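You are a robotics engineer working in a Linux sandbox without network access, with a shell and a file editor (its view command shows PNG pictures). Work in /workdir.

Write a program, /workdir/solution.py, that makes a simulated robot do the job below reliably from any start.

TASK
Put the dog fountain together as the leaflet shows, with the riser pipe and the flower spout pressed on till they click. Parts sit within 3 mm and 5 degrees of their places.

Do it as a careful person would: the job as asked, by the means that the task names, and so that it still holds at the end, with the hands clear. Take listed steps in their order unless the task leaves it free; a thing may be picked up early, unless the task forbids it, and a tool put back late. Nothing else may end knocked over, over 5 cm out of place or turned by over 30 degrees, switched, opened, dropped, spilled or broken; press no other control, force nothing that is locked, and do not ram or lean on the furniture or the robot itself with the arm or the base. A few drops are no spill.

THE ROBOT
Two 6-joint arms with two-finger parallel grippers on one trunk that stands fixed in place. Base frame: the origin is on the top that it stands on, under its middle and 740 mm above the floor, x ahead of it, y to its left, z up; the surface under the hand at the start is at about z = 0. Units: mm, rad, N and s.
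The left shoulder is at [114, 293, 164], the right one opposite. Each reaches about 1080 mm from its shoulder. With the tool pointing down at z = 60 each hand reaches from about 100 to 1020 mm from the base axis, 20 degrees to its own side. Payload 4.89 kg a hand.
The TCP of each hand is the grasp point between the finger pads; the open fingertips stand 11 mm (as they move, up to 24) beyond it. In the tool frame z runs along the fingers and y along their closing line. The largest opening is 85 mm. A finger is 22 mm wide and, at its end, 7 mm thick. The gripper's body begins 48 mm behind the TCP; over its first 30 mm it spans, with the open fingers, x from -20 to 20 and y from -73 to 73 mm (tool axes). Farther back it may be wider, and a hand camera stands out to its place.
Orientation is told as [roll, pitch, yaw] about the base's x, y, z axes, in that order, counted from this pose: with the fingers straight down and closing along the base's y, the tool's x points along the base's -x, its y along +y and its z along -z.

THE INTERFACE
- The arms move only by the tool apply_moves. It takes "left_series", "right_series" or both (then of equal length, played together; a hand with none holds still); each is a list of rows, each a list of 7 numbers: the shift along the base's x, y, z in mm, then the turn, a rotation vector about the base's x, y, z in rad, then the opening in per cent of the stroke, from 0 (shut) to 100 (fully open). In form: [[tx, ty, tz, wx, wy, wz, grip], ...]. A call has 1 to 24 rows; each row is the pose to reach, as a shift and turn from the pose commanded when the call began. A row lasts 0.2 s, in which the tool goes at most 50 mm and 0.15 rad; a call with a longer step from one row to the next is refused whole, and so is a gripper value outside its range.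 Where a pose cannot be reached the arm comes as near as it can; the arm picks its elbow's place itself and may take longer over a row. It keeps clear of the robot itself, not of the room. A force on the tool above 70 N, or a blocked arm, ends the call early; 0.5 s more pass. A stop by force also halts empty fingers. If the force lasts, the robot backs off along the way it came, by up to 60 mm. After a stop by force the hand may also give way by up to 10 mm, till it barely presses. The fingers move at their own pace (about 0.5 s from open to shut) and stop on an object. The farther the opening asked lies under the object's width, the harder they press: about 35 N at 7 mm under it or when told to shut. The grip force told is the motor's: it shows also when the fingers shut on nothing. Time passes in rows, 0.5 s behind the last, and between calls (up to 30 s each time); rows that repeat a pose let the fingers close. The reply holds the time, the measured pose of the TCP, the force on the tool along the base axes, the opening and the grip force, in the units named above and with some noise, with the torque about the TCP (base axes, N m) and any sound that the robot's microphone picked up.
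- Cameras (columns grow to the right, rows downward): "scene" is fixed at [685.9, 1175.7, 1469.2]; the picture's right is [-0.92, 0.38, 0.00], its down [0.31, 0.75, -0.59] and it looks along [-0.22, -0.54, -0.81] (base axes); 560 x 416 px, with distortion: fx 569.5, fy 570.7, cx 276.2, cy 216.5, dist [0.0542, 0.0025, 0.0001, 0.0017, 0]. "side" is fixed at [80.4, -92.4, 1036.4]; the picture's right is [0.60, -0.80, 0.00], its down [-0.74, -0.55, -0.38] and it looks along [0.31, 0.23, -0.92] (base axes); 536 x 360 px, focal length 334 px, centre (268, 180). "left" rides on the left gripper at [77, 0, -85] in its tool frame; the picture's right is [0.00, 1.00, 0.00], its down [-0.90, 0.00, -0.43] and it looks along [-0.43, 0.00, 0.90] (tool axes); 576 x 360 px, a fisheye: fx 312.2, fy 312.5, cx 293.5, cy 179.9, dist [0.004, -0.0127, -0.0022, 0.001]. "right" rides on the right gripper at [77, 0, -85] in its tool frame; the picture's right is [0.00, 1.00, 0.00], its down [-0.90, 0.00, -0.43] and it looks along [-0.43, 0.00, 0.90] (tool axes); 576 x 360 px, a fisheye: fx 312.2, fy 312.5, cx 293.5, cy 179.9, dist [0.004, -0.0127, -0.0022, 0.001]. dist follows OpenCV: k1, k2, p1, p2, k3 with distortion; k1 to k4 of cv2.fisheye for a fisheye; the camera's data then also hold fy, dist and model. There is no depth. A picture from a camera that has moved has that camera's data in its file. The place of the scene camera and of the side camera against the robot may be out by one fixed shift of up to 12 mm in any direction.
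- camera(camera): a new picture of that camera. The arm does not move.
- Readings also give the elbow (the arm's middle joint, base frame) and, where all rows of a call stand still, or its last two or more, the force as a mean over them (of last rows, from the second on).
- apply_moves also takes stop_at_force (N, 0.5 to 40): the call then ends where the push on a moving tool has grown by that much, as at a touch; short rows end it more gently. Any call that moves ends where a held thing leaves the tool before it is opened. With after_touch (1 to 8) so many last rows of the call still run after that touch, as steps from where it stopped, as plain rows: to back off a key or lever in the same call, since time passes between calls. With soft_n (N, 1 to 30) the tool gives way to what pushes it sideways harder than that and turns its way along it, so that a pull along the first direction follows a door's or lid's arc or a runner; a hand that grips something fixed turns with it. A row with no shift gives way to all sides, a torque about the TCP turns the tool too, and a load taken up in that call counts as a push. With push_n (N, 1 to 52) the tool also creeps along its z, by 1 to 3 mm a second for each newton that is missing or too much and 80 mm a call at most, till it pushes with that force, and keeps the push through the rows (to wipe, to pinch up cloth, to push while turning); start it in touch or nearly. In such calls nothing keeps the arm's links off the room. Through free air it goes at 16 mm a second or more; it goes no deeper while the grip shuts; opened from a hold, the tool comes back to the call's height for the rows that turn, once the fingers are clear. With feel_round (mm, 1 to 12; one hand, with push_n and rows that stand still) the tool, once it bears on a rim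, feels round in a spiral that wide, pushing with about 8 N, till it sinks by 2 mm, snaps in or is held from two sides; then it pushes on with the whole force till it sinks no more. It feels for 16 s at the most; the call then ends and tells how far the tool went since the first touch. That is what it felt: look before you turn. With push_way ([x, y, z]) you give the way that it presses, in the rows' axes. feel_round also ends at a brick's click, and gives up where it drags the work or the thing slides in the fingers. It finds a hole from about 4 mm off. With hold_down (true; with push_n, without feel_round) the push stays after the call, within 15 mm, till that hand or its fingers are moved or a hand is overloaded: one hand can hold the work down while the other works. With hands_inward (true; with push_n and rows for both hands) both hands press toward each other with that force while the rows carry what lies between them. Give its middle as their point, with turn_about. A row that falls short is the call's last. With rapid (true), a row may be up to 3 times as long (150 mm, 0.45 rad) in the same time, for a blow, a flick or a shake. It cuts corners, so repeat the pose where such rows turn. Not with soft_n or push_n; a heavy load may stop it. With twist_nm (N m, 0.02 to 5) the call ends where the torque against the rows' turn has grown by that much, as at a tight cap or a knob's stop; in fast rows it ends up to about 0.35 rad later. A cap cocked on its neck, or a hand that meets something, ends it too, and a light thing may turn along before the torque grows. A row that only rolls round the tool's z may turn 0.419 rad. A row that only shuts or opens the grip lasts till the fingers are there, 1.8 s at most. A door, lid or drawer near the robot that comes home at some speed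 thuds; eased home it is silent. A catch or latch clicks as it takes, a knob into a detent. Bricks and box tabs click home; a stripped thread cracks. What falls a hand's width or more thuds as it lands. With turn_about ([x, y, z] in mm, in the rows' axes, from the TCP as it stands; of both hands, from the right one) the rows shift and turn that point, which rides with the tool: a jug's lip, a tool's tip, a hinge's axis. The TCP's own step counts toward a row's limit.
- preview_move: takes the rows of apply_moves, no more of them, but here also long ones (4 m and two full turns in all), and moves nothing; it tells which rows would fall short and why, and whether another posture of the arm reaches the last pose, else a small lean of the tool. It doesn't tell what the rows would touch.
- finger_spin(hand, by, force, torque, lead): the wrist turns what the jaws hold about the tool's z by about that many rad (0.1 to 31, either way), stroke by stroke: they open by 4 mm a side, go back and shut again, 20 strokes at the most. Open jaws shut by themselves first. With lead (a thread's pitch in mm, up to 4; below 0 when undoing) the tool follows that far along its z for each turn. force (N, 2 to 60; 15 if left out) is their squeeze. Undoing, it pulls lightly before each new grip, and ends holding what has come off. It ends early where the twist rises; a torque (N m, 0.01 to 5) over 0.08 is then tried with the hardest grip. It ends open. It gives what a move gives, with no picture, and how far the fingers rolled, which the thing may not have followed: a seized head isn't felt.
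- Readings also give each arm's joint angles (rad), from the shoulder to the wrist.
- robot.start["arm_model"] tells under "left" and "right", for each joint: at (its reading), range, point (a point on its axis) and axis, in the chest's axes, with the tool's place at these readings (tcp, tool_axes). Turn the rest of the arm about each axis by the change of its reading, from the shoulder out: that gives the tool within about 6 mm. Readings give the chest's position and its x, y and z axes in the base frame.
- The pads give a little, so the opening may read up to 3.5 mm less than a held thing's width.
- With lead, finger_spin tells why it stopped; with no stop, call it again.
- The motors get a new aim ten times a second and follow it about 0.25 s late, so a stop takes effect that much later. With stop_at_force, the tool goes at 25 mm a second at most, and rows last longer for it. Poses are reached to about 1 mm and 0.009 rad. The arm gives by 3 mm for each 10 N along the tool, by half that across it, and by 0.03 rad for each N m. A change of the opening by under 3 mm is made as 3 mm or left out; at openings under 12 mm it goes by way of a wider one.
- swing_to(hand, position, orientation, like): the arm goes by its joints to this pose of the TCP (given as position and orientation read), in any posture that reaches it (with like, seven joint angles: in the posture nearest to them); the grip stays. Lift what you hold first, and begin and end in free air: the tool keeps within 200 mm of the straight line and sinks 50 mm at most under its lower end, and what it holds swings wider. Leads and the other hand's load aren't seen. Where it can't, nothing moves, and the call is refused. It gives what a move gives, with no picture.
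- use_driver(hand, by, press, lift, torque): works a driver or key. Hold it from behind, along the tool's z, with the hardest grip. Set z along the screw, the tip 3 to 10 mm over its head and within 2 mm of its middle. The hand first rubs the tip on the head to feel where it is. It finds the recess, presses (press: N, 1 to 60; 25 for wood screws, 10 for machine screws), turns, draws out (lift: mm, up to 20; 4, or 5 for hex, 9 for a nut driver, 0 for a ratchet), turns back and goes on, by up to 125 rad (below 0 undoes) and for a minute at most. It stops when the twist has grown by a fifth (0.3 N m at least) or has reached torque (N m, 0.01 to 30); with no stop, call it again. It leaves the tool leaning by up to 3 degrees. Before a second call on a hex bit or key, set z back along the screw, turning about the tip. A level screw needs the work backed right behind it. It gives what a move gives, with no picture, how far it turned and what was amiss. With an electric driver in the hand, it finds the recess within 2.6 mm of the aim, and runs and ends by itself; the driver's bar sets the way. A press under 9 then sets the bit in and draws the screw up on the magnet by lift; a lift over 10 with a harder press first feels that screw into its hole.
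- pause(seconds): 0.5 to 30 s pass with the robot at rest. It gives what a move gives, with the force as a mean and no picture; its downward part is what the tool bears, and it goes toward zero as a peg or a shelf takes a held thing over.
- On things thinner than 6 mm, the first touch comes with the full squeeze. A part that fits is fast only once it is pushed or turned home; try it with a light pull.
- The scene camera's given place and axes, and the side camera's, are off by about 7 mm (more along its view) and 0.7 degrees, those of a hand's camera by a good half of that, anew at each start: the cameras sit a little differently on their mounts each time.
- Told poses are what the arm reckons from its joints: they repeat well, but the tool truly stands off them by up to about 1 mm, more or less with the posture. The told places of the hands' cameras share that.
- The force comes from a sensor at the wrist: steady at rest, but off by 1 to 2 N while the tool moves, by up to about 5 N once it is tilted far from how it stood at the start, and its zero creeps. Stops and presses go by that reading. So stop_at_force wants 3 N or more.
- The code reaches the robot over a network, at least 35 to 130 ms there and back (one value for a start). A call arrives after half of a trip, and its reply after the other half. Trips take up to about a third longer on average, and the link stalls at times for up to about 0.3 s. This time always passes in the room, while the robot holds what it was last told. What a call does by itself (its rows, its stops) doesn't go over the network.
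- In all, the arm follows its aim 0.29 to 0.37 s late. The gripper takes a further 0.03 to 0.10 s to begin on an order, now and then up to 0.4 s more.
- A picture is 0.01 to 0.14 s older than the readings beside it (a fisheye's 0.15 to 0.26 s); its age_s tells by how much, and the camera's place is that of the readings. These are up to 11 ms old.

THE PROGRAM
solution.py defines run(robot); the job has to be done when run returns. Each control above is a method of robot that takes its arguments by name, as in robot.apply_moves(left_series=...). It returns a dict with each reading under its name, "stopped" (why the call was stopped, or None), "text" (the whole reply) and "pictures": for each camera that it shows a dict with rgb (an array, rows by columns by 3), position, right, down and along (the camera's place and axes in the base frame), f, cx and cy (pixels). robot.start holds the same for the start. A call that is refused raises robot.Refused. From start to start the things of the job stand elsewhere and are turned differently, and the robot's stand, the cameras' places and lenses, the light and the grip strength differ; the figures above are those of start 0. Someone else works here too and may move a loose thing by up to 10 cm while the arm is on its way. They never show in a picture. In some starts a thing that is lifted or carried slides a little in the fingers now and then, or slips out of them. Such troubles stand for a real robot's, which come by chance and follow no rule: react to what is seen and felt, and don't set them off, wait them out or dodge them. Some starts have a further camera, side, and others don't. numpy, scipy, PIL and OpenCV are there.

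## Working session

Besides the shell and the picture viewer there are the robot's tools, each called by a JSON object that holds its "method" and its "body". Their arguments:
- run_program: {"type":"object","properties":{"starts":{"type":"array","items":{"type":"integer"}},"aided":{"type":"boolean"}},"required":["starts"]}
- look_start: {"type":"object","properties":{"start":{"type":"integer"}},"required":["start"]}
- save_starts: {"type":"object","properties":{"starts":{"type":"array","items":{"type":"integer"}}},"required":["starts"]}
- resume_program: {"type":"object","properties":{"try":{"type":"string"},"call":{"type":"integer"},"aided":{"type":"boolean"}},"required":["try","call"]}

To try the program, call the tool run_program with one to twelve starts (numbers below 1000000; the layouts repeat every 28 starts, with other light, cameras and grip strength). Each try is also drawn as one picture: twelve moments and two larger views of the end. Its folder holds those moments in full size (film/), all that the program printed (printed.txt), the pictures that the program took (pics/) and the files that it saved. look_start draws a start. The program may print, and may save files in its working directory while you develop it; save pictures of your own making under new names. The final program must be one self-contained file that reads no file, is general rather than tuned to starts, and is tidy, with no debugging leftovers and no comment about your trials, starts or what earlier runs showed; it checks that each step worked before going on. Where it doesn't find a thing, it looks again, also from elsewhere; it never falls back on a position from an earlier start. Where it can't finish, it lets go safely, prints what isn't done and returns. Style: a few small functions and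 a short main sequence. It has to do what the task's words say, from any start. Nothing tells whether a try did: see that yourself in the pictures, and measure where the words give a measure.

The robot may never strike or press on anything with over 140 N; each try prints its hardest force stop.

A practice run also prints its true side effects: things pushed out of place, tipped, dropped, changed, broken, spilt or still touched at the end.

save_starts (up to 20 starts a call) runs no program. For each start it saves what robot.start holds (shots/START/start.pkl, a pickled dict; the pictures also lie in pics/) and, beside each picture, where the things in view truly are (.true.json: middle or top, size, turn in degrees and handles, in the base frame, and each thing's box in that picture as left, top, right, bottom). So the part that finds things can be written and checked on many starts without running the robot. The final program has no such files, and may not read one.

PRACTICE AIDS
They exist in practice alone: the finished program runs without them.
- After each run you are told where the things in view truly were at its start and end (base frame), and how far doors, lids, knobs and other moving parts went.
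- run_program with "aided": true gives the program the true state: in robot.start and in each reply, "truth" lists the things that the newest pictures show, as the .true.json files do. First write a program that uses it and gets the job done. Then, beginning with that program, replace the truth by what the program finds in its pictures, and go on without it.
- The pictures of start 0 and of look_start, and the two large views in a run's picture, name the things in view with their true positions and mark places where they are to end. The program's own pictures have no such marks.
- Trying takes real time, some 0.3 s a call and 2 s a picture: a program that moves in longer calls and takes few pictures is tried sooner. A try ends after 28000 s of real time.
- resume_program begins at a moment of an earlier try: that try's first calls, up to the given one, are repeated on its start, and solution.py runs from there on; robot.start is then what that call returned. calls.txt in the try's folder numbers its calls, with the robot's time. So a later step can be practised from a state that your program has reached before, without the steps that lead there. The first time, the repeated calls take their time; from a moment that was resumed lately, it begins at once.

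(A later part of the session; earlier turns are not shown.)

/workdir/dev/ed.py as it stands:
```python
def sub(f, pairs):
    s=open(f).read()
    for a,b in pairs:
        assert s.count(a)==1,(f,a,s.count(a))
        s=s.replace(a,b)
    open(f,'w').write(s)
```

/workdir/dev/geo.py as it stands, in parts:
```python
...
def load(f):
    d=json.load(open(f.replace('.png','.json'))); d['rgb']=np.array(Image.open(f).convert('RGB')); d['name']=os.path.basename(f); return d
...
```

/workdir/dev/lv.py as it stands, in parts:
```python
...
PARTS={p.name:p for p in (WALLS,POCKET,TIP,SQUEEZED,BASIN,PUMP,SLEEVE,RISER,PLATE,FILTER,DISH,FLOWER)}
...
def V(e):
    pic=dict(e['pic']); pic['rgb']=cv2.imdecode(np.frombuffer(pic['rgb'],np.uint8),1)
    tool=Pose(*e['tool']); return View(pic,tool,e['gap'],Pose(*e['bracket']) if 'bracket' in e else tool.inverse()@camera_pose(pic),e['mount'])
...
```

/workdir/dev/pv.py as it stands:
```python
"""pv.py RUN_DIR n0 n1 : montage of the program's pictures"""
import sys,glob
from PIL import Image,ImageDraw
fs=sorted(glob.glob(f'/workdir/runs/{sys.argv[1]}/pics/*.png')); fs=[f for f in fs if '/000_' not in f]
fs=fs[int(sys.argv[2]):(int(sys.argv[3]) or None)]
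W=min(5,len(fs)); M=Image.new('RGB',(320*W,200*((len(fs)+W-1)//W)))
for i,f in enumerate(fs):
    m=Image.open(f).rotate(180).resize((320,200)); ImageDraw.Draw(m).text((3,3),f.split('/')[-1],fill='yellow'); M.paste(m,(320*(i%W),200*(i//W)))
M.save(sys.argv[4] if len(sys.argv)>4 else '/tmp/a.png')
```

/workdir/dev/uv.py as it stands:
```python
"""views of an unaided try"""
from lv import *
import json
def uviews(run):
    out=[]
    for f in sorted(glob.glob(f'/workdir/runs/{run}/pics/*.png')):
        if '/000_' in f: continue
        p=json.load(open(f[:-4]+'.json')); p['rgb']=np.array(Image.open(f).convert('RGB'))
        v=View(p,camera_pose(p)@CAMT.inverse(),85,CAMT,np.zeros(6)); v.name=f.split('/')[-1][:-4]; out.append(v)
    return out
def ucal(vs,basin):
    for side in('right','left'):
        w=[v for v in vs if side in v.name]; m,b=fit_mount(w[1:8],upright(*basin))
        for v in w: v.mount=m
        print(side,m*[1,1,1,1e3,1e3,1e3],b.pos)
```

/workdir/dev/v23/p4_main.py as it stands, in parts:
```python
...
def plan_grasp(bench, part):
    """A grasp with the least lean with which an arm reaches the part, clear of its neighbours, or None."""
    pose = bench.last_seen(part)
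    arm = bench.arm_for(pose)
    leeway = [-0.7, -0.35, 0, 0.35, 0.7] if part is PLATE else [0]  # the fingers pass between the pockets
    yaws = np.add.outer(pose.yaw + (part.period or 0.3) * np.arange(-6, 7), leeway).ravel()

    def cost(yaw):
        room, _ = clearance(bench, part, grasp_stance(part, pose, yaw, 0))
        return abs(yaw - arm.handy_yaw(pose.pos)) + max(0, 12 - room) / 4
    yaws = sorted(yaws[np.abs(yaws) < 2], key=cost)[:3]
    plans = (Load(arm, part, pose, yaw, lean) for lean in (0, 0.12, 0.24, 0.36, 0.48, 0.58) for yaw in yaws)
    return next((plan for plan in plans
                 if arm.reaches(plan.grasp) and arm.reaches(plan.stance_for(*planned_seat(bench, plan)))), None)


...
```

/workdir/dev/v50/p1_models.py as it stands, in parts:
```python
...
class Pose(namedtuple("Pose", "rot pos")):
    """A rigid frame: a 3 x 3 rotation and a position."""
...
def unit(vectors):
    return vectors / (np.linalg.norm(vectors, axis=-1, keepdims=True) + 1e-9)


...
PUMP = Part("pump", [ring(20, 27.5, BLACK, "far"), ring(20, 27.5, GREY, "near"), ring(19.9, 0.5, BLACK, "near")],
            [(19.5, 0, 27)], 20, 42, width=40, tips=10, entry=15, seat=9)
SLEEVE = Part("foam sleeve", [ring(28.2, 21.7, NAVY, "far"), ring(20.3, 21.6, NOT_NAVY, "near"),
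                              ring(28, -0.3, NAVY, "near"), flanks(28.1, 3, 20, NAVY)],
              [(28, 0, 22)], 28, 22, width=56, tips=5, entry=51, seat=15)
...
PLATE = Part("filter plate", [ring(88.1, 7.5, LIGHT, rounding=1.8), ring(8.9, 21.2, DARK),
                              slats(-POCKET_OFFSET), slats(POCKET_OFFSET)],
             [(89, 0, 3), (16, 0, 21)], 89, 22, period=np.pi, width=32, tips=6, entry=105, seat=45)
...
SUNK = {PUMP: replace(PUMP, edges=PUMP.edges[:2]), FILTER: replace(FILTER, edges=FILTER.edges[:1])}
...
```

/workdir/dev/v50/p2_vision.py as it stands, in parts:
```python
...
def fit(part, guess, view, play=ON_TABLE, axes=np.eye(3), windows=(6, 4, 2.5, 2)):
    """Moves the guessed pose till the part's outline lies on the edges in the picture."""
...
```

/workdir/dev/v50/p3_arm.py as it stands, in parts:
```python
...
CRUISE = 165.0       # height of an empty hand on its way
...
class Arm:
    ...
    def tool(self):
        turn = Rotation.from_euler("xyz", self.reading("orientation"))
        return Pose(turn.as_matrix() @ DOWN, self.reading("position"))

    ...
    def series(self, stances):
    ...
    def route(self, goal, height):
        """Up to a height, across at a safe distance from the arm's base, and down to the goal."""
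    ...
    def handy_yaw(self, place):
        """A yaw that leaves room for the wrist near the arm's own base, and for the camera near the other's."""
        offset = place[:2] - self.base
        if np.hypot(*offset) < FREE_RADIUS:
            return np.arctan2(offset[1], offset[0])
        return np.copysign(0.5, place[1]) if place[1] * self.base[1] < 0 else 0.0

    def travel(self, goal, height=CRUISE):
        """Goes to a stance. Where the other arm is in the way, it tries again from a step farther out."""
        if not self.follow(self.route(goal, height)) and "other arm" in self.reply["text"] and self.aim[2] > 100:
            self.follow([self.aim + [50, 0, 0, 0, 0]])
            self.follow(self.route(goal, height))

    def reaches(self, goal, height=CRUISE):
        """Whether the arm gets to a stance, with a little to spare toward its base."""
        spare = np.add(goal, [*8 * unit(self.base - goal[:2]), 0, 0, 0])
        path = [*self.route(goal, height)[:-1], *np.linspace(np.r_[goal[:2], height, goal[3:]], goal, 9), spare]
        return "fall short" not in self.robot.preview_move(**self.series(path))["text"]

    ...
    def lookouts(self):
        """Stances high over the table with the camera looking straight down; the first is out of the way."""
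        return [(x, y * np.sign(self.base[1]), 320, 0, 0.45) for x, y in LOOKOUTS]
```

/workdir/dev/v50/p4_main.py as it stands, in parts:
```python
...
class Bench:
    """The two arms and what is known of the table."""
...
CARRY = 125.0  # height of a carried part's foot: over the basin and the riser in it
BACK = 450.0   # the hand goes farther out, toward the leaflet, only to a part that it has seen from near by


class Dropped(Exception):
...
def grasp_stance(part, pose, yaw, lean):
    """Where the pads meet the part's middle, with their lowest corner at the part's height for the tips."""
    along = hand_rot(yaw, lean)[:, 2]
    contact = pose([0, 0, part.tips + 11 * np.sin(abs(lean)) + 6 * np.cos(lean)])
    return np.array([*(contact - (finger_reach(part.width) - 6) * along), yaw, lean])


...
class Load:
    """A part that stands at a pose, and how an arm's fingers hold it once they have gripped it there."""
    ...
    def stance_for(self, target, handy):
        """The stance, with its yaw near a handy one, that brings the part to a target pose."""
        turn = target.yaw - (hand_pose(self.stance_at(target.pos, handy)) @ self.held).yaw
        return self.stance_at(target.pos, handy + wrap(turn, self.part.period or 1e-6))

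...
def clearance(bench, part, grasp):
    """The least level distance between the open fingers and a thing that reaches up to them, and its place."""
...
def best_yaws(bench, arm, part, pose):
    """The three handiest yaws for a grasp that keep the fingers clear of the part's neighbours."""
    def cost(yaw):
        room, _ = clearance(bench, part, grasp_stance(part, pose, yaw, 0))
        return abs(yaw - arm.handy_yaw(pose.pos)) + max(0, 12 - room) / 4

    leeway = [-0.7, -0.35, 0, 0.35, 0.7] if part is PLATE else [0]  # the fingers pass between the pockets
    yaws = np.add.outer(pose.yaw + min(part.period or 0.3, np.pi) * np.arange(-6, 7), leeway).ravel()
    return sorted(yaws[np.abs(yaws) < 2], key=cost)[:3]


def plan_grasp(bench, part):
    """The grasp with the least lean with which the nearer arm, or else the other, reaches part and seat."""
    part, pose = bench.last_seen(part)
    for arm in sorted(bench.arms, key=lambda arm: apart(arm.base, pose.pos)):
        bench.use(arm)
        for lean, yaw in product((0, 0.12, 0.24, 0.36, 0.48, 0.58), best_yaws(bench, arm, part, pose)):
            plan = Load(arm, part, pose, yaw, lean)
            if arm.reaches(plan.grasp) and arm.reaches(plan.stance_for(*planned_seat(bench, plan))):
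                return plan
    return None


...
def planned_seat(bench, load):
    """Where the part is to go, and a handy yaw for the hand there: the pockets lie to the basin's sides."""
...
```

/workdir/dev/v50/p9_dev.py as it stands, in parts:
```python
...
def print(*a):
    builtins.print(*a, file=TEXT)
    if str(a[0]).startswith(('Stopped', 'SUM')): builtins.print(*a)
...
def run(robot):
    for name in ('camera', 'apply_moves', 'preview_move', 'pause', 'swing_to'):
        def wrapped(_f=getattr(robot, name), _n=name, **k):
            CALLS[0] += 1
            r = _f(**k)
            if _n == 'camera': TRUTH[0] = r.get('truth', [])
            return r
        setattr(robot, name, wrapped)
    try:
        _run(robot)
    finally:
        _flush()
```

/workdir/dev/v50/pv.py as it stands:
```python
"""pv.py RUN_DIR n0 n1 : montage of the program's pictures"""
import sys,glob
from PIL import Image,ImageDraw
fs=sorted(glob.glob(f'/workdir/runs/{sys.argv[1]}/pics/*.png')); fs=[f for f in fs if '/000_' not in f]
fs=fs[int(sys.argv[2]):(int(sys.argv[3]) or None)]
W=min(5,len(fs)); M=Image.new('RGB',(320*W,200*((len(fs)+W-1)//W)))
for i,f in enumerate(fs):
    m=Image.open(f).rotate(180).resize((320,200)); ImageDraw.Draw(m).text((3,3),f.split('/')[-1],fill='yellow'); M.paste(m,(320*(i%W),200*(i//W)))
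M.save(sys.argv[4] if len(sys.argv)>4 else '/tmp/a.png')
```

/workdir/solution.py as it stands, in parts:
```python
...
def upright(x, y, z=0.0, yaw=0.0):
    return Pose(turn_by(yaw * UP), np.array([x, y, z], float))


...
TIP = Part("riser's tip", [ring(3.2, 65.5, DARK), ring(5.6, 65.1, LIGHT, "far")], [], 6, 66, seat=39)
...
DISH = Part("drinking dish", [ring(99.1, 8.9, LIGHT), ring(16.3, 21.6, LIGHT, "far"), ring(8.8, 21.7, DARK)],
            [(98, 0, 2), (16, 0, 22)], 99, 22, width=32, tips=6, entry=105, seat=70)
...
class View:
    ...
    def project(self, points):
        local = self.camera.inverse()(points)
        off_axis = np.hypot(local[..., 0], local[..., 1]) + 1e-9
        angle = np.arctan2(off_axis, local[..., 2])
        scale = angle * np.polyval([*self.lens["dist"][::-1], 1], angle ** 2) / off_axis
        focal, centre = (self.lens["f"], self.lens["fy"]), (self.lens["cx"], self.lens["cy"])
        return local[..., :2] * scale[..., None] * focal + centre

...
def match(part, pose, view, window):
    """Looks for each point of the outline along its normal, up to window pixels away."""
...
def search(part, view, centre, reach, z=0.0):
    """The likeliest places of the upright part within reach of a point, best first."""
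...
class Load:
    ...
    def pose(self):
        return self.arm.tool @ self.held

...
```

```bash
cd /workdir/dev; python pv.py 052_start1045 -12 0 /tmp/a.png; python pv.py 052_start1047 16 0 /tmp/b.png; awk '{print $4}' ../runs/052_start1047/calls.txt | uniq -c | tr '\n' ';' | sed 's/  */ /g; s/apply_moves/M/g; s/camera/C/g; s/preview_move/P/g'; cat lv.py | head -60; cat x_harness.py; cat p9_dev.py
```

```text
 2 M; 1 C; 1 M; 1 C; 1 M; 1 C; 1 M; 1 C; 1 M; 1 C; 1 M; 1 C; 1 M; 1 C; 1 M; 1 C; 1 M; 1 C; 1 M; 1 C; 1 M; 1 C; 1 M; 1 C; 1 M; 1 C; 1 M; 1 C; 1 M; 1 C; 1 M; 1 C; 17 P; 1 M; 1 C; 1 M; 1 C; 14 P; 1 M; 1 C; 1 M; 1 C; 18 P; 1 M; 18 P; 1 C; 36 P; 1 C; 1 M; 1 C; 2 M; 1 C; 2 M; 1 C; 2 M; 1 C; 2 M; 1 C; 18 P; 1 M; 18 P; 1 M; 1 C; 2 M; 1 C; 2 M; 1 C; 2 M; 1 C; 18 P; 1 M; 18 P; 1 M; 1 C; 2 P; 1 M; 1 C; 1 M; 1 C; 2 M; 1 C; 2 M; 1 C; 1 M; 1 C; 2 M; 1 C; 2 M; 1 C; 2 M; 1 C; 2 M; 1 C; 2 M; 1 C; 18 P; 1 M; 18 P; 2 C; 36 P; 1 M; 1 C; 2 M; 1 C; 18 P; 1 M; 18 P; 1 M; 1 C; 2 M; 1 C; 1 M; 1 C; 2 M; 1 C; 2 M; 1 C; 2 M; 1 C; 2 M; 1 C; 2 M; 1 C; 18 P; 1 M; 18 P; 2 C; 36 P;"""load logs; usage: lv.py run idx..."""
from tv import *
import sys,glob
PARTS={p.name:p for p in (WALLS,POCKET,TIP,SQUEEZED,BASIN,PUMP,SLEEVE,RISER,PLATE,FILTER,DISH,FLOWER)}
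def loadlog(run):
    run=str(run).split('.'); d=glob.glob(f'/workdir/runs/{int(run[0]):03d}_start'+(run[1] if len(run)>1 else '*'))[0]; L=pickle.load(open(d+'/log.pkl','rb'))
    for e in L['views']: e['run']=d
    return L
def V(e):
    pic=dict(e['pic']); pic['rgb']=cv2.imdecode(np.frombuffer(pic['rgb'],np.uint8),1)
    tool=Pose(*e['tool']); return View(pic,tool,e['gap'],Pose(*e['bracket']) if 'bracket' in e else tool.inverse()@camera_pose(pic),e['mount'])
def label(im,t):
    cv2.putText(im,t,(4,16),0,.5,(255,255,0),1,cv2.LINE_AA); return im
if __name__=='__main__':
    L=loadlog(sys.argv[1])['views']; ims=[]
    for i in sys.argv[2:]:
        e=L[int(i)]; ims.append(label(draw(V(e),[(PARTS[n],Pose(*p)) for n,p,q in e['items'] if q>0.4][-8:]),f"{i} {e['tag']} {e['part']}"))
    geo.mont(ims,min(3,len(ims)),'/tmp/a.png')


def resumed(robot, mounts, fountain):
    for name in ('camera', 'apply_moves', 'preview_move', 'pause', 'swing_to'):
        def wrapped(_f=getattr(robot, name), _n=name, **k):
            CALLS[0] += 1
            r = _f(**k)
            if _n == 'camera': TRUTH[0] = r.get('truth', [])
            return r
        setattr(robot, name, wrapped)
    if 'arm_model' not in robot.start:
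        robot.start['arm_model'] = {'left': {'point': [[60, 420, 0]]}, 'right': {'point': [[60, -420, 0]]}}
    robot.start.setdefault('pictures', {})
    for side in ('left', 'right'):
        robot.start['pictures'][side] = robot.camera(camera=side)['pictures'][side]
    bench = Bench(robot)
    for arm, m in zip(bench.arms, mounts): arm.mount = np.array(m) * [1, 1, 1, 1e-3, 1e-3, 1e-3]
    bench.fountain = upright(*fountain)
    return bench


# ================= development hooks
import pickle, sys, time
np.set_printoptions(suppress=True, precision=2, linewidth=220)
LOG = []; TRUTH = [[]]; CALLS = [0]; MOVES = []; CUR = ['']; KNOWN = {}
import builtins, io
TEXT = io.StringIO()
def print(*a):
    builtins.print(*a, file=TEXT)
    if str(a[0]).startswith(('Stopped', 'SUM')): builtins.print(*a)
def _flush():
    open('log.txt', 'w').write(TEXT.getvalue())
    pickle.dump(dict(views=LOG, moves=MOVES), open('log.pkl', 'wb'))
def _tr(name):
    return [(t['centre'], t['yaw'], t['tilt'], t['foot_top_z']) for t in TRUTH[0] if name in t['name']]
_look = Arm.look
def look(self):
    v = _look(self)
    f = sys._getframe(1)
    if f.f_code.co_name == 'look': f = sys._getframe(3)
    pic = dict(v.lens); pic['rgb'] = cv2.imencode('.png', np.asarray(pic['rgb']))[1].tobytes()
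    LOG.append(dict(tag=f.f_code.co_name, part=CUR[0], line=f.f_lineno, side=self.side, pic=pic, tool=tuple(v.tool), gap=self.gap, mount=self.mount.copy(), bracket=tuple(self.bracket), truth=TRUTH[0], call=CALLS[0], items=[]))
    v.index = len(LOG) - 1
    print(f' [{CALLS[0]}] look {v.index} {f.f_code.co_name} {self.side} t={self.reply["clock"]} at', self.stance, 'gap', self.gap, _tr(CUR[0]) if CUR[0] else '')
    for t in TRUTH[0]:
        if 'filter' in t['name'] and 'carbon' in t['name'] or 'pot' in t['name']: continue
        old = KNOWN.get(t['name'])
        if old is not None and np.linalg.norm(np.subtract(old, t['centre'])) > 2.5 and not (CUR[0] and CUR[0] in t['name']): print('   !! MOVED', t['name'], old, t['centre'], t['tilt'])
        KNOWN[t['name']] = t['centre']
    return v
Arm.look = look
_fit = fit
def fit(part, guess, view, *a, **k):
    s = _fit(part, guess, view, *a, **k)
    f = sys._getframe(1)
    if f.f_code.co_name not in ('search', '<listcomp>', 'look', 'best_turn'):
        h = view.tool.inverse() @ s.pose
        print('      fit', part.name, s.pose.pos, 'yaw %.3f tilt %.3f q %.2f' % (s.pose.yaw, s.pose.tilt, s.quality), 'in hand', h.pos, '%.3f' % np.arctan2(h.rot[0, 2], -h.rot[2, 2]))
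        LOG[view.index]['items'].append((part.name, tuple(s.pose), s.quality))
        if f.f_code.co_name == 'is_seated': print('   check', round(s.quality, 2))
    return s
_search = search
def search(part, view, centre, reach, *a, **k):
    t = time.time(); r = _search(part, view, centre, reach, *a, **k)
    print('      search', view.index, part.name, [(s.pose.pos[:2].round(1).tolist(), round(float(s.pose.yaw), 3), round(float(s.quality), 2)) for s in r[:3] if s.quality > 0.4 or s is r[0]], '%.1fs' % (time.time() - t))
    if r: LOG[view.index]['items'].append((part.name, tuple(r[0].pose), r[0].quality))
    return r
search.__name__ = 'search'
_fit_mount = fit_mount
def fit_mount(views, basin):
    m, b = _fit_mount(views, basin)
    print('   mount', m * [1, 1, 1, 1e3, 1e3, 1e3], b.pos, [round(float(quality(BASIN, b, v)), 2) for v in views], _tr('basin'))
    for v in views: LOG[v.index]['mount'] = m
    return m, b
_fit_paws = fit_paws
def fit_paws(views, basin):
    b = _fit_paws(views, basin)
    print('   paws %.1f' % (np.degrees(b.yaw) - 90), [round(float(quality(RIM, basin, v)), 2) for v in views], _tr('basin'))
    return b
_play = Arm.play
def play(self, stances, **o):
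    old = self.aim.copy(); ok = _play(self, stances, **o)
    MOVES.append(dict(side=self.side, frm=old, aim=self.aim.copy(), stance=self.stance, opt=o, ok=ok, part=CUR[0], force=self.reading('ft_force'), gap=self.gap, call=CALLS[0]))
    extra = [l for l in self.reply['text'].split('\n') if not l.startswith(('left_', 'right_', 'chest', 'clock')) and 'joints allow' not in l]
    extra = [l.replace('the force on the tool changed by as much as was asked', 'touch').replace("; the commanded pose now lies on the row's line, as far along as the tool got", '') for l in extra]
    if extra: print(f' [{CALLS[0]}] move t={self.reply["clock"]}', o, 'at', self.stance, 'gap', self.gap, 'F', self.reading('ft_force'), extra)
    return ok
Arm.play = play
_llook = Load.look
def llook(self):
    try:
        return _llook(self)
    finally:
        LOG[-1]['items'].append((self.shape.name, tuple(self.pose), 1.0))
        print('      in hand', self.held.pos - self.as_gripped.pos, 'yaw %.1f' % np.degrees(self.pose.yaw))
Load.look = llook
_install = install
def install(bench, part):
    CUR[0] = part.name; print('=====', part.name)
    return _install(bench, part)
def _wrap(name):
    f = globals()[name]
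    def g(*a, **k):
        try:
            r = f(*a, **k)
        except Exception as e:
            print('   ##', name, 'raised', repr(e)); raise
        if not r and name not in ('set_down', 'stand_up', 'take_out', 'nudge', 'drag'): print('   ##', name, 'failed')
        if name in ('set_down', 'stand_up', 'take_out', 'nudge', 'drag'): print('   ##', name)
        return r
    globals()[name] = g
for _n in ('plan_grasp', 'pick_up', 'bring_over', 'lower_in', 'is_seated', 'set_down', 'stand_up', 'take_out', 'sight_seat', 'nudge', 'drag'): _wrap(_n)
_run = run
def run(robot):
    for name in ('camera', 'apply_moves', 'preview_move', 'pause', 'swing_to'):
        def wrapped(_f=getattr(robot, name), _n=name, **k):
            CALLS[0] += 1
            r = _f(**k)
            if _n == 'camera': TRUTH[0] = r.get('truth', [])
            return r
        setattr(robot, name, wrapped)
    try:
        _run(robot)
    finally:
        _flush()
```

View /tmp/a.png

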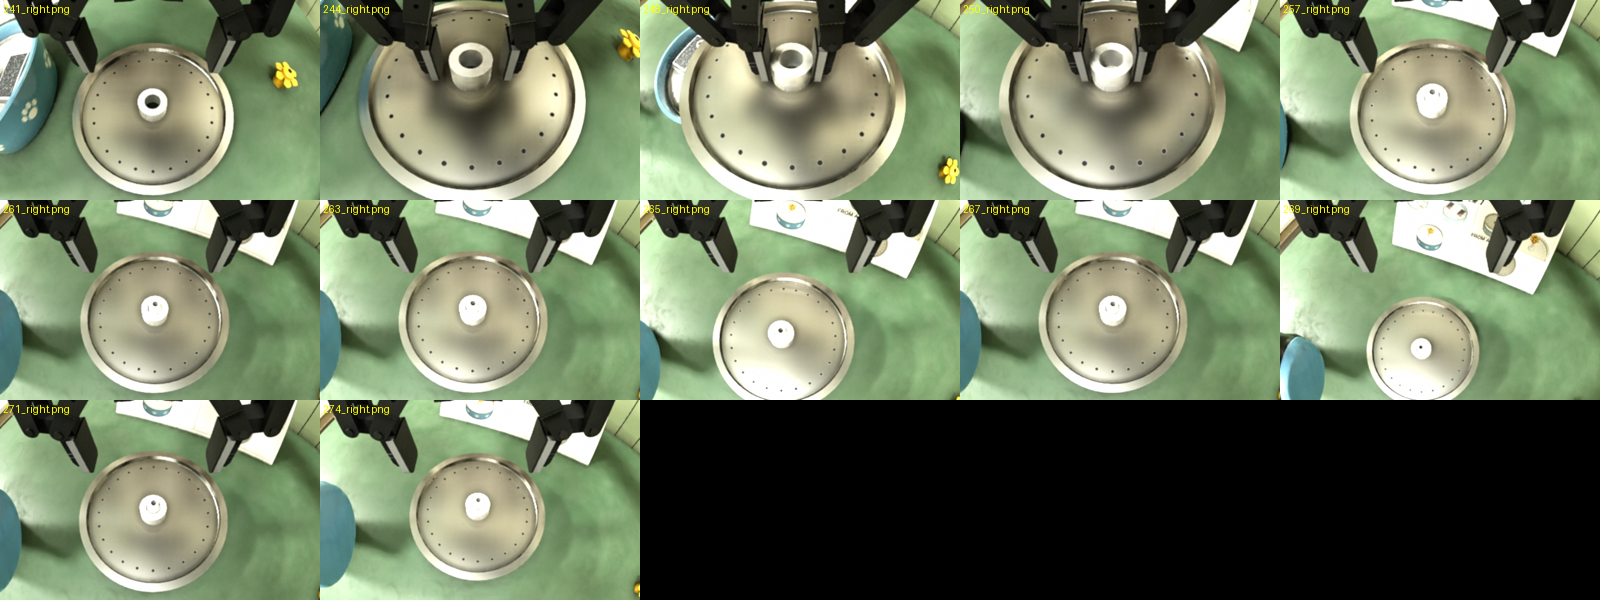

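View /tmp/b.png

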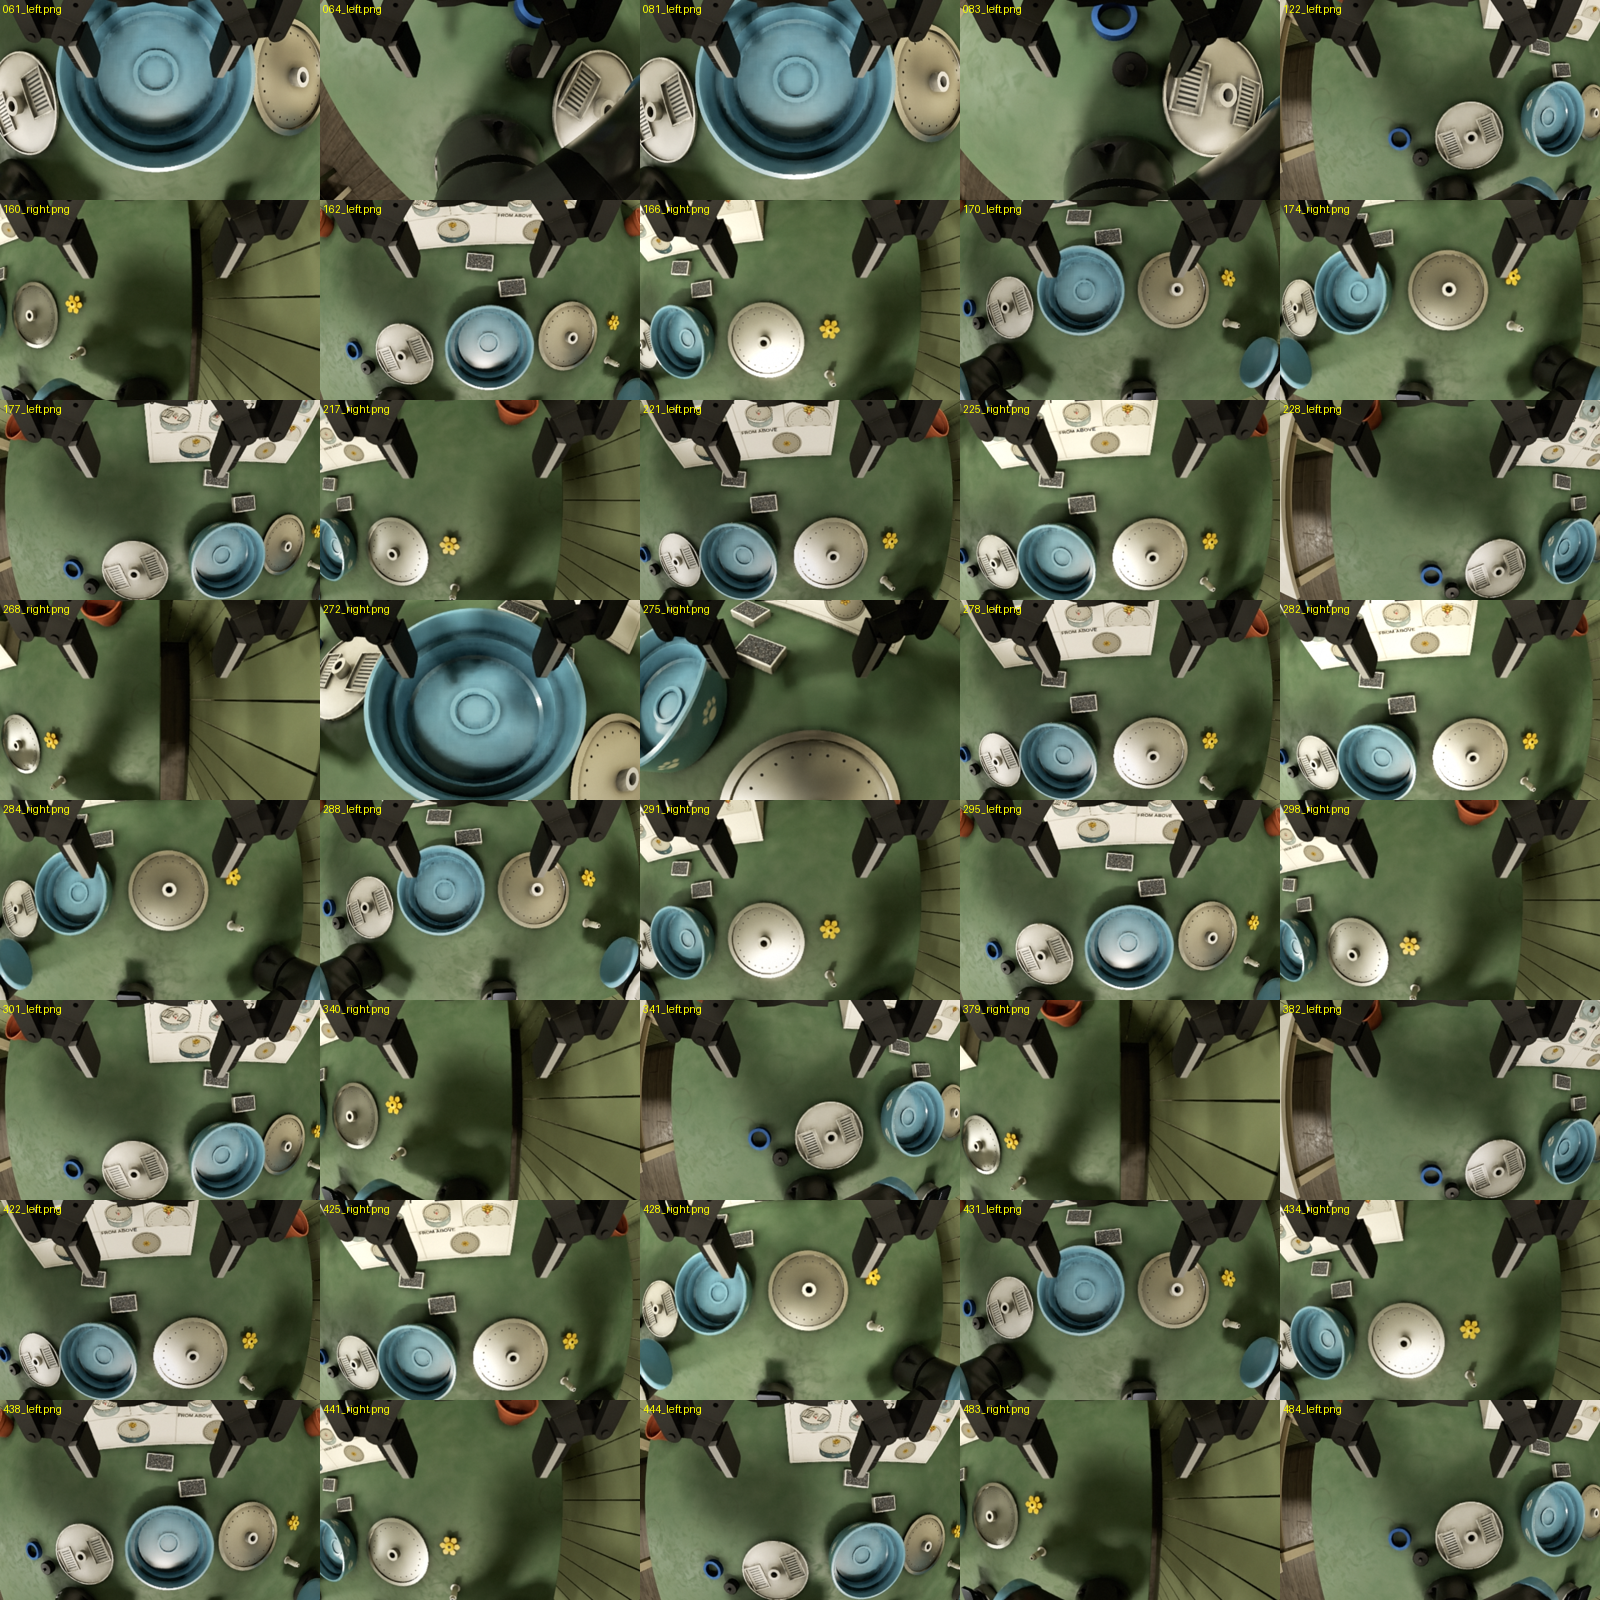

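```bash
cd /workdir/dev; sed -n 826,842p ../solution.py; cat tv.py | head -30; cat > /tmp/t1.py <<'E'
import sys; sys.path.insert(0,'/workdir/dev')
from uv import *
vs=uviews('052_start1045'); ucal(vs,(282,140))
ims=[]
for v in vs[-7:]:
    d=search(DISH,v,(282,140),10,DISH.seat)[0]
    r=search(TIP,v,d.pose.pos,5,TIP.seat)
    print(v.name,'dish',d.pose.pos.round(1),round(d.quality,2),[(s.pose.pos[:2].round(1).tolist(),round(s.quality,2)) for s in r[:4]])
    m=match(TIP,upright(282.3,139.3,39),v,2); print('   n',len(m.found),m.found.astype(int))
    c=v.project(np.array([282,139.5,100.])).astype(int)
    ims.append(cv2.resize(v.lens['rgb'][c[1]-40:c[1]+40,c[0]-40:c[0]+40],(240,240),interpolation=cv2.INTER_CUBIC))
Image.fromarray(np.hstack(ims[:6])).save('/tmp/a.png')
E
python /tmp/t1.py
```

```text
        self.arm.set_fingers(OPEN)


def clearance(bench, part, grasp):
    """The least level distance between the open fingers and a thing that reaches up to them, and its place."""
    shares = np.mgrid[0:1:3j, 0:1:3j, 0:1:3j].reshape(3, -1).T
    boxes = finger_boxes(open_for(part), 0)
    points = hand_pose(grasp)(np.concatenate([low + shares * (high - low) for low, high in boxes]))
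    gaps = [(apart(point, pose.pos) - thing.radius, pose) for thing, pose in [*bench.loose, (BASIN, bench.fountain)]
            for point in points[points[:, 2] < thing.height + 3]]
    return min(gaps, key=lambda gap: gap[0], default=(np.inf, None))


def best_yaws(bench, arm, part, pose):
    """The three handiest yaws for a grasp that keep the fingers clear of the part's neighbours."""
    def cost(yaw):
        room, _ = clearance(bench, part, grasp_stance(part, pose, yaw, 0))
exec(open('/workdir/dev/p1_models.py').read()); exec(open('/workdir/dev/p2_vision.py').read())
import geo,time,pickle
from PIL import Image
np.set_printoptions(suppress=True,precision=3,linewidth=200)
CAMT=Pose(np.array([[0,1,0],[-0.9023,0,-0.4311],[-0.4311,0,0.9023]]).T,np.array([77.,0,-85]))
def mk(p,mount,gap=85):
    R,P=geo.camRP(p); return View(p,Pose(R,P)@CAMT.inverse(),gap,np.array(mount,float))
def draw(view,items,sc=1,box=None,gamma=0.8):
    im=np.asarray(view.lens['rgb']); im=(255*(im/255.)**gamma).astype(np.uint8)
    im=cv2.resize(im,None,fx=sc,fy=sc,interpolation=cv2.INTER_CUBIC)
    for part,pose in items:
        m=match(part,pose,view,2)
        if not len(m.points): continue
        u=view.project(pose(m.points)); good=m.found&(abs(((u-m.pixels)*m.normals).sum(1))<1.1)
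        for q,g in zip(u,good): cv2.circle(im,tuple(((q+.5)*sc*8-4).astype(int).tolist()),int(8*max(.6,sc*.4)),(0,255,0) if g else (255,0,0),-1,shift=3)
    if box is not None:
        c=(view.project(box[0])*sc).astype(int); h=int(box[1]*sc); im=np.pad(im,((h,h),(h,h),(0,0)))[max(c[1],0):max(c[1],0)+2*h,max(c[0],0):max(c[0],0)+2*h]
    return np.ascontiguousarray(im[::-1,::-1])
if __name__=='__main__':
    V=geo.views('../runs/004_start0'); M={}
    for side in ('left','right'):
        vs=[mk(v,np.zeros(6)) for v in V if v['side']==side and v['tag']=='basin']
        t=time.time(); s=search(BASIN,vs[4],(300,150),100); print([(q.pose.pos,round(q.quality,2)) for q in s[:3]],time.time()-t)
        M[side],b=fit_mount(vs,s[0].pose); print(M[side],b.pos,[round(quality(BASIN,b,v),2) for v in vs],time.time()-t)
    P=dict(sleeve=(SLEEVE,(403,575)),pump=(PUMP,(284,578)),plate=(PLATE,(295,385)),dish=(DISH,(298,-91)),filter=(FILTER,(452,-31)),riser=(RISER,(375,-235)),flower=(FLOWER,(477,-250)),basin=(BASIN,(298,142)))
    ims=[];last=None
    for v in V:
        part,c=P[v['tag']]; w=mk(v,M[v['side']]); t=time.time()
        s=search(part,w,np.array(c)+7,30)
        print(v['tag'],v['side'],s[0].pose.pos[:2]-c,'%.1f'%np.degrees(s[0].pose.yaw),[round(float(q.quality),2) for q in s[:3]],'%.1fs'%(time.time()-t))
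right [-3.193  0.717 -7.1    4.649 -6.741 -0.684] [280.034 139.402   0.   ]
left [ 3.643 -2.254  2.842 -1.39  -0.759  0.618] [281.036 140.973   0.   ]
261_right dish [280.5 139.4  70. ] 0.82 [([280.6, 138.8], np.float64(0.39)), ([273.8, 119.3], np.float64(0.23)), ([261.6, 147.3], np.float64(0.23))]
   n 31 [0 0 0 0 0 0 1 1 1 1 1 1 1 1 1 1 0 0 0 0 0 0 0 0 0 0 0 0 0 0 0]
263_right dish [280.4 139.4  70. ] 0.82 [([276.7, 119.3], np.float64(0.26)), ([280.4, 139.1], np.float64(0.23)), ([261.2, 147.9], np.float64(0.23)), ([255.5, 123.6], np.float64(0.13))]
   n 31 [0 0 0 0 0 0 1 1 1 1 1 1 1 1 1 1 0 0 0 0 0 0 0 0 0 0 0 0 0 0 0]
265_right dish [280.5 139.5  70. ] 0.81 [([281.1, 138.4], np.float64(0.34)), ([264.1, 121.1], np.float64(0.28)), ([285.1, 121.5], np.float64(0.22)), ([262.9, 147.5], np.float64(0.16))]
   n 32 [0 0 0 0 0 0 1 1 1 1 1 1 1 1 1 1 0 0 0 0 0 0 0 0 0 0 0 0 0 1 0 0]
267_right dish [280.  139.2  70. ] 0.81 [([274.1, 117.6], np.float64(0.35)), ([261.6, 148.2], np.float64(0.29)), ([279.9, 138.7], np.float64(0.23)), ([258.0, 120.5], np.float64(0.12))]
   n 31 [0 0 0 0 0 0 1 1 1 1 0 0 0 1 1 1 0 0 0 0 0 0 0 0 0 0 0 0 0 0 0]
269_right dish [280.  139.6  70. ] 0.83 [([272.1, 118.3], np.float64(0.35)), ([279.6, 139.8], np.float64(0.25)), ([260.1, 131.3], np.float64(0.18)), ([254.3, 113.9], np.float64(0.06))]
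   n 31 [0 0 0 0 0 0 1 1 1 1 1 1 1 1 1 1 0 0 0 0 0 0 0 0 0 0 0 0 0 0 0]
271_right dish [280.3 139.5  70. ] 0.86 [([280.5, 138.6], np.float64(0.52)), ([277.5, 120.8], np.float64(0.32)), ([261.4, 147.0], np.float64(0.25)), ([257.4, 121.8], np.float64(0.12))]
   n 31 [0 0 0 0 0 1 1 1 1 1 1 0 0 1 1 1 0 0 0 0 0 0 0 0 0 0 0 0 0 0 0]
274_right dish [280.4 139.4  70. ] 0.74 [([261.1, 149.1], np.float64(0.39)), ([261.4, 118.6], np.float64(0.32)), ([280.3, 118.6], np.float64(0.29)), ([279.6, 139.7], np.float64(0.27))]
   n 30 [0 0 0 0 0 0 1 1 1 1 1 1 1 1 1 1 0 0 0 0 0 0 0 0 0 0 0 0 0 0]
```

View /tmp/a.png

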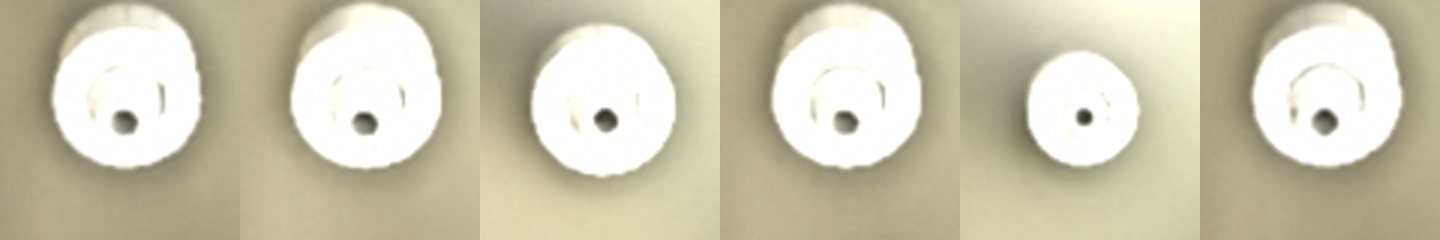

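```bash
cd /workdir/dev; cat build.sh; cat ed.py; cat > /tmp/t2.py <<'E'
import sys; sys.path.insert(0,'/workdir/dev')
from uv import *
vs=uviews('052_start1047'); ucal(vs,(291,142))
for v in vs[16:28]:
    if 'left' in v.name:
        r=search(PUMP,v,(195,500),30)
        print(v.name,v.tool.pos.round(),round(v.tool.yaw,2),[(s.pose.pos[:2].round(1).tolist(),round(float(s.quality),2)) for s in r[:2]])
E
python /tmp/t2.py
cat > x2.py <<'E'


def run(robot):
    bench = Bench(robot)
    for arm in bench.arms: arm.travel(arm.lookouts()[0], 340)
    arm = bench.arms[0]; print('base', arm.base)
    bench.fountain = upright(291, 142)
    bench.loose = [(SLEEVE, upright(241, 553)), (PLATE, upright(246, 375))]
    pose = upright(195, 500)
    print('best', best_yaws(bench, arm, PUMP, pose), arm.handy_yaw(pose.pos))
    shown = set()
    for yaw in np.arange(-0.9, 1.9, 0.3):
        row = []
        for lean in (0.24, 0.36, 0.48, 0.58, 0.7, 0.82):
            plan = Load(arm, PUMP, pose, yaw, lean)
            goal = plan.grasp
            a = arm.reaches(goal); b = arm.reaches(plan.stance_for(*planned_seat(bench, plan)))
            row.append(('G' if a else '-') + ('S' if b else '-') + '%4.0f' % min(99, clearance(bench, PUMP, goal)[0]))
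            if not a and lean == 0.58 and abs(yaw - 0.6) < 0.4:
                spare = np.add(goal, [*8 * unit(arm.base - goal[:2]), 0, 0, 0])
                path = [*arm.route(goal, CRUISE)[:-1], *np.linspace(np.r_[goal[:2], CRUISE, goal[3:]], goal, 9), spare]
                print(len(path), robot.preview_move(**arm.series(path))['text'][:500])
        print('%.1f' % yaw, ' | '.join(row))
E
cat p1_models.py p2_vision.py p3_arm.py p4_main.py x2.py > ../solution.py
```

```text
#!/bin/bash
cd /workdir/dev
cat p1_models.py p2_vision.py p3_arm.py p4_main.py "$@" > ../solution.py && python -m py_compile ../solution.py && echo built
def sub(f, pairs):
    s=open(f).read()
    for a,b in pairs:
        assert s.count(a)==1,(f,a,s.count(a))
        s=s.replace(a,b)
    open(f,'w').write(s)
right [-0.87   3.55  -0.694 -8.584 -1.212  3.037] [289.464 141.451   0.   ]
left [-2.708  3.377 -7.199 -3.588  7.863 -1.967] [289.937 142.167   0.   ]
061_left [299. 142. 108.] 0.01 [([157.3, 457.9], 0.3)]
064_left [129. 539. 102.] 0.9 [([176.9, 508.5], 0.83), ([158.0, 505.4], 0.35)]
081_left [298. 142. 108.] 0.0 []
083_left [183. 511. 101.] 0.6 [([194.4, 500.3], 0.76), ([206.1, 481.5], 0.43)]
122_left [369. 461. 319.] 0.0 [([193.5, 500.3], 0.87), ([242.0, 552.9], 0.7)]
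162_left [429. 171. 319.] 0.0 [([192.9, 500.0], 0.96), ([242.1, 548.7], 0.68)]
170_left [299.  60. 319.] 0.0 [([193.2, 500.5], 0.84), ([240.4, 547.1], 0.82)]
177_left [469. 316. 319.] 0.0 [([194.2, 499.6], 0.92), ([243.7, 550.3], 0.68)]
```

{"method": "run_program", "body": {"starts": [1047], "aided": true}}

```text
start 1047: the program ran to its end; ended at 13 s after 122 calls; force stops 0; side effects: none; picture: runs/053_start1047/film.png
truly, at the start (base frame, mm): fountain basin middle [291.0, 142.0, 39.0], turned -91.0 degrees; cordless pump middle [124.0, 532.0, 21.0], turned -70.0 degrees; foam sleeve middle [241.0, 553.0, 11.0], turned -113.0 degrees; filter plate middle [246.0, 375.0, 11.0], turned -68.0 degrees; carbon filter middle [494.0, 164.0, 9.0], turned -5.0 degrees; carbon filter middle [430.0, 83.0, 9.0], turned 6.0 degrees; drinking dish middle [296.0, -90.0, 11.0], turned -84.0 degrees; riser pipe middle [204.0, -257.0, 33.0], turned 178.0 degrees; flower spout middle [331.0, -250.0, 17.0], turned -157.0 degrees; leaflet middle [640.0, 130.0, 133.0], turned -87.0 degrees; clay flowerpot middle [675.0, -410.0, 44.0], turned 180.0 degrees
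truly, at the end (base frame, mm): fountain basin middle [291.0, 142.0, 39.0], turned -91.0 degrees; cordless pump middle [124.0, 532.0, 21.0], turned -70.0 degrees; foam sleeve middle [241.0, 553.0, 11.0], turned -113.0 degrees; filter plate middle [246.0, 375.0, 11.0], turned -68.0 degrees; carbon filter middle [494.0, 164.0, 9.0], turned -5.0 degrees; carbon filter middle [430.0, 83.0, 9.0], turned 6.0 degrees; drinking dish middle [296.0, -90.0, 11.0], turned -84.0 degrees; riser pipe middle [204.0, -257.0, 33.0], turned 178.0 degrees; flower spout middle [331.0, -250.0, 17.0], turned -157.0 degrees; clay flowerpot middle [675.0, -410.0, 44.0], turned 180.0 degrees
base [ 60. 420.]
best [np.float64(1.5), np.float64(1.2), np.float64(-1.7999999999999998)] 0.5349550737860964
-0.9 -S  -2 | -S   5 | -S   5 | -S   5 | -S   6 | -S   6
-0.6 -S  -5 | -S  -5 | -S  -5 | -S  -5 | GS  -5 | GS  -5
-0.3 -S  -5 | -S  -5 | GS  -5 | GS  -5 | GS  -5 | GS  -5
-0.0 -S  -2 | -S  -2 | GS  -2 | GS  -2 | GS  -2 | GS  -2
0.3 -S  -2 | GS  -1 | GS  -1 | GS  -1 | GS  -1 | GS  -2
0.6 -S   1 | GS   6 | GS   6 | GS   6 | GS   6 | GS   5
0.9 -S   9 | -S   9 | GS   9 | GS   9 | GS  15 | GS  14
1.2 -S  14 | -S  14 | -S  15 | -S  15 | GS  22 | GS  19
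1.5 -S  15 | -S  15 | -S  15 | -S  15 | -S  15 | GS  10
1.8 -S   2 | -S   1 | -S   1 | -S   1 | -S   2 | -S   2
```

```bash
cd /workdir/dev; python - <<'E'
from ed import sub
sub('p4_main.py',[('''def best_yaws(bench, arm, part, pose):
    """The three handiest yaws for a grasp that keep the fingers clear of the part's neighbours."""
    def cost(yaw):
        room, _ = clearance(bench, part, grasp_stance(part, pose, yaw, 0))
        return abs(yaw - arm.handy_yaw(pose.pos)) + max(0, 12 - room) / 4

''','''def ways_to_grasp(bench, arm, part, pose):
    """Leans and yaws of the hand: first with the three yaws that are handiest and roomiest, then any with room."""
    def room(lean, yaw):
        return clearance(bench, part, grasp_stance(part, pose, yaw, lean))[0]

    def cost(yaw):
        return abs(yaw - arm.handy_yaw(pose.pos)) + max(0, 12 - room(0, yaw)) / 4

'''),
('''    return sorted(yaws[np.abs(yaws) < 2], key=cost)[:3]
''','''    yaws = sorted(yaws[np.abs(yaws) < 2], key=cost)
    yield from product(LEANS, yaws[:3])
    for least in (4, 0, -6):
        yield from (way for way in product(LEANS, yaws[3:]) if room(*way) > least)
'''),
('''product((0, 0.12, 0.24, 0.36, 0.48, 0.58), best_yaws(bench, arm, part, pose))''','ways_to_grasp(bench, arm, part, pose)'),
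('''BACK = 450.0   # the hand goes farther out, toward the leaflet, only to a part that it has seen from near by
''','''BACK = 450.0   # the hand goes farther out, toward the leaflet, only to a part that it has seen from near by
LEANS = (0, 0.12, 0.24, 0.36, 0.48, 0.58)
''')])
E
cat > /tmp/t3.py <<'E'
import sys; sys.path.insert(0,'/workdir/dev')
from lv import *
from collections import defaultdict
from multiprocessing import Pool
def job(d):
    L=pickle.load(open(d+'/log.pkl','rb')); out=[]
    for e in L['views']:
        its=[(n,p,q) for n,p,q in e['items'] if q>0.5 and n in PARTS and n not in('basin',)]
        if not its or e['tag'] not in('find_seat','look_afresh','is_seated','close_in'): continue
        v=V(e); raw=np.asarray(v.lens['rgb'],np.float32)/255; white=np.percentile(raw.min(-1),99.7)
        n,p,q=its[-1]; part=PARTS[n]
        if e['tag']=='is_seated': part=SUNK.get(part,part)
        if n=='pump' and e['part']=='foam sleeve': part=SUNK[PUMP]
        qs=[]
        for g in (1,1.25,1.5,0.55):
            v.image=cv2.GaussianBlur(np.clip(raw*g,0,1),(0,0),0.8)
            qs.append(fit(part,Pose(*p),v,windows=(3,2,2)).quality)
        out.append(((e['tag'],e['part'],n),qs,white))
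    return out
ds=[d for r in('045','046') for d in glob.glob(f'/workdir/runs/{r}_start*') if glob.glob(d+'/log.pkl')]
print(len(ds))
S=defaultdict(list)
with Pool(4) as P:
    for o in P.map(job,ds):
        for k,qs,w in o: S[k].append(qs+[w])
for k in sorted(S):
    a=np.array(S[k]); print(k,len(a),'p10',np.percentile(a[:,:4],10,axis=0).round(2),'med',np.median(a,0).round(2))
E
python /tmp/t3.py
```

```text
13
('close_in', 'carbon filter', 'carbon filter') 26 p10 [1. 1. 1. 1.] med [1.  1.  1.  1.  0.8]
('close_in', 'drinking dish', 'drinking dish') 14 p10 [0.92 0.92 0.92 0.91] med [0.94 0.94 0.94 0.94 0.75]
('close_in', 'filter plate', 'filter plate') 13 p10 [0.96 0.97 0.97 0.96] med [0.97 0.98 0.99 0.97 0.78]
('close_in', 'flower spout', 'flower spout') 16 p10 [0.52 0.52 0.48 0.49] med [0.86 0.86 0.84 0.86 0.48]
('close_in', 'foam sleeve', 'foam sleeve') 13 p10 [0.98 0.98 0.98 0.98] med [0.99 0.99 0.99 0.99 0.76]
('close_in', 'pump', 'pump') 13 p10 [0.84 0.84 0.84 0.79] med [0.89 0.9  0.9  0.86 0.73]
('close_in', 'riser pipe', 'riser pipe') 13 p10 [0.61 0.61 0.62 0.61] med [0.84 0.81 0.76 0.84 0.73]
('find_seat', 'carbon filter', "pocket's walls") 28 p10 [0.92 0.86 0.48 0.92] med [0.99 0.97 0.88 0.99 0.89]
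('find_seat', 'drinking dish', "riser's tip") 14 p10 [0.75 0.67 0.46 0.75] med [0.95 0.8  0.64 0.95 0.85]
('find_seat', 'filter plate', "riser's tip") 13 p10 [0.94 0.91 0.68 0.94] med [0.97 0.94 0.81 0.97 0.9 ]
('find_seat', 'flower spout', "riser's tip") 15 p10 [0.71 0.68 0.43 0.71] med [0.74 0.68 0.58 0.74 0.86]
('find_seat', 'foam sleeve', 'pump') 13 p10 [0.96 0.96 0.96 0.96] med [1.   1.   1.   1.   0.85]
('find_seat', 'riser pipe', 'foam sleeve') 13 p10 [0.94 0.96 0.75 0.94] med [0.98 0.98 0.99 0.98 0.82]
('is_seated', 'carbon filter', 'carbon filter') 26 p10 [1.   0.98 0.93 1.  ] med [1.   1.   0.99 1.   0.87]
('is_seated', 'drinking dish', 'drinking dish') 13 p10 [0.82 0.81 0.77 0.82] med [0.85 0.85 0.82 0.85 0.84]
('is_seated', 'filter plate', 'filter plate') 13 p10 [0.82 0.82 0.81 0.82] med [0.9  0.87 0.85 0.9  0.84]
('is_seated', 'flower spout', 'flower spout') 13 p10 [0.99 0.88 0.65 0.99] med [1.   0.96 0.76 1.   0.79]
('is_seated', 'foam sleeve', 'foam sleeve') 14 p10 [0.99 0.99 0.88 0.99] med [1.   1.   1.   1.   0.89]
('is_seated', 'pump', 'pump') 13 p10 [0.9 0.9 0.9 0.9] med [0.96 0.96 0.96 0.96 0.85]
('is_seated', 'riser pipe', 'riser pipe') 13 p10 [0.93 0.91 0.87 0.93] med [0.99 0.97 0.96 0.99 0.83]
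('look_afresh', 'carbon filter', 'carbon filter') 38 p10 [0.99 0.95 0.86 0.99] med [1.   0.99 0.94 1.   0.86]
('look_afresh', 'drinking dish', 'drinking dish') 14 p10 [0.98 0.99 0.98 0.98] med [1.   1.   1.   1.   0.81]
('look_afresh', 'filter plate', 'filter plate') 13 p10 [0.99 0.97 0.88 0.99] med [1.   1.   0.97 1.   0.87]
('look_afresh', 'flower spout', 'flower spout') 20 p10 [0.89 0.68 0.56 0.89] med [1.   0.99 0.85 1.   0.71]
('look_afresh', 'foam sleeve', 'foam sleeve') 20 p10 [0.98 0.98 0.98 0.98] med [0.99 0.99 0.99 0.99 0.82]
('look_afresh', 'pump', 'pump') 13 p10 [0.84 0.84 0.84 0.83] med [0.9  0.9  0.9  0.87 0.76]
('look_afresh', 'riser pipe', 'riser pipe') 13 p10 [0.93 0.93 0.93 0.93] med [0.99 0.97 0.96 0.99 0.71]
```

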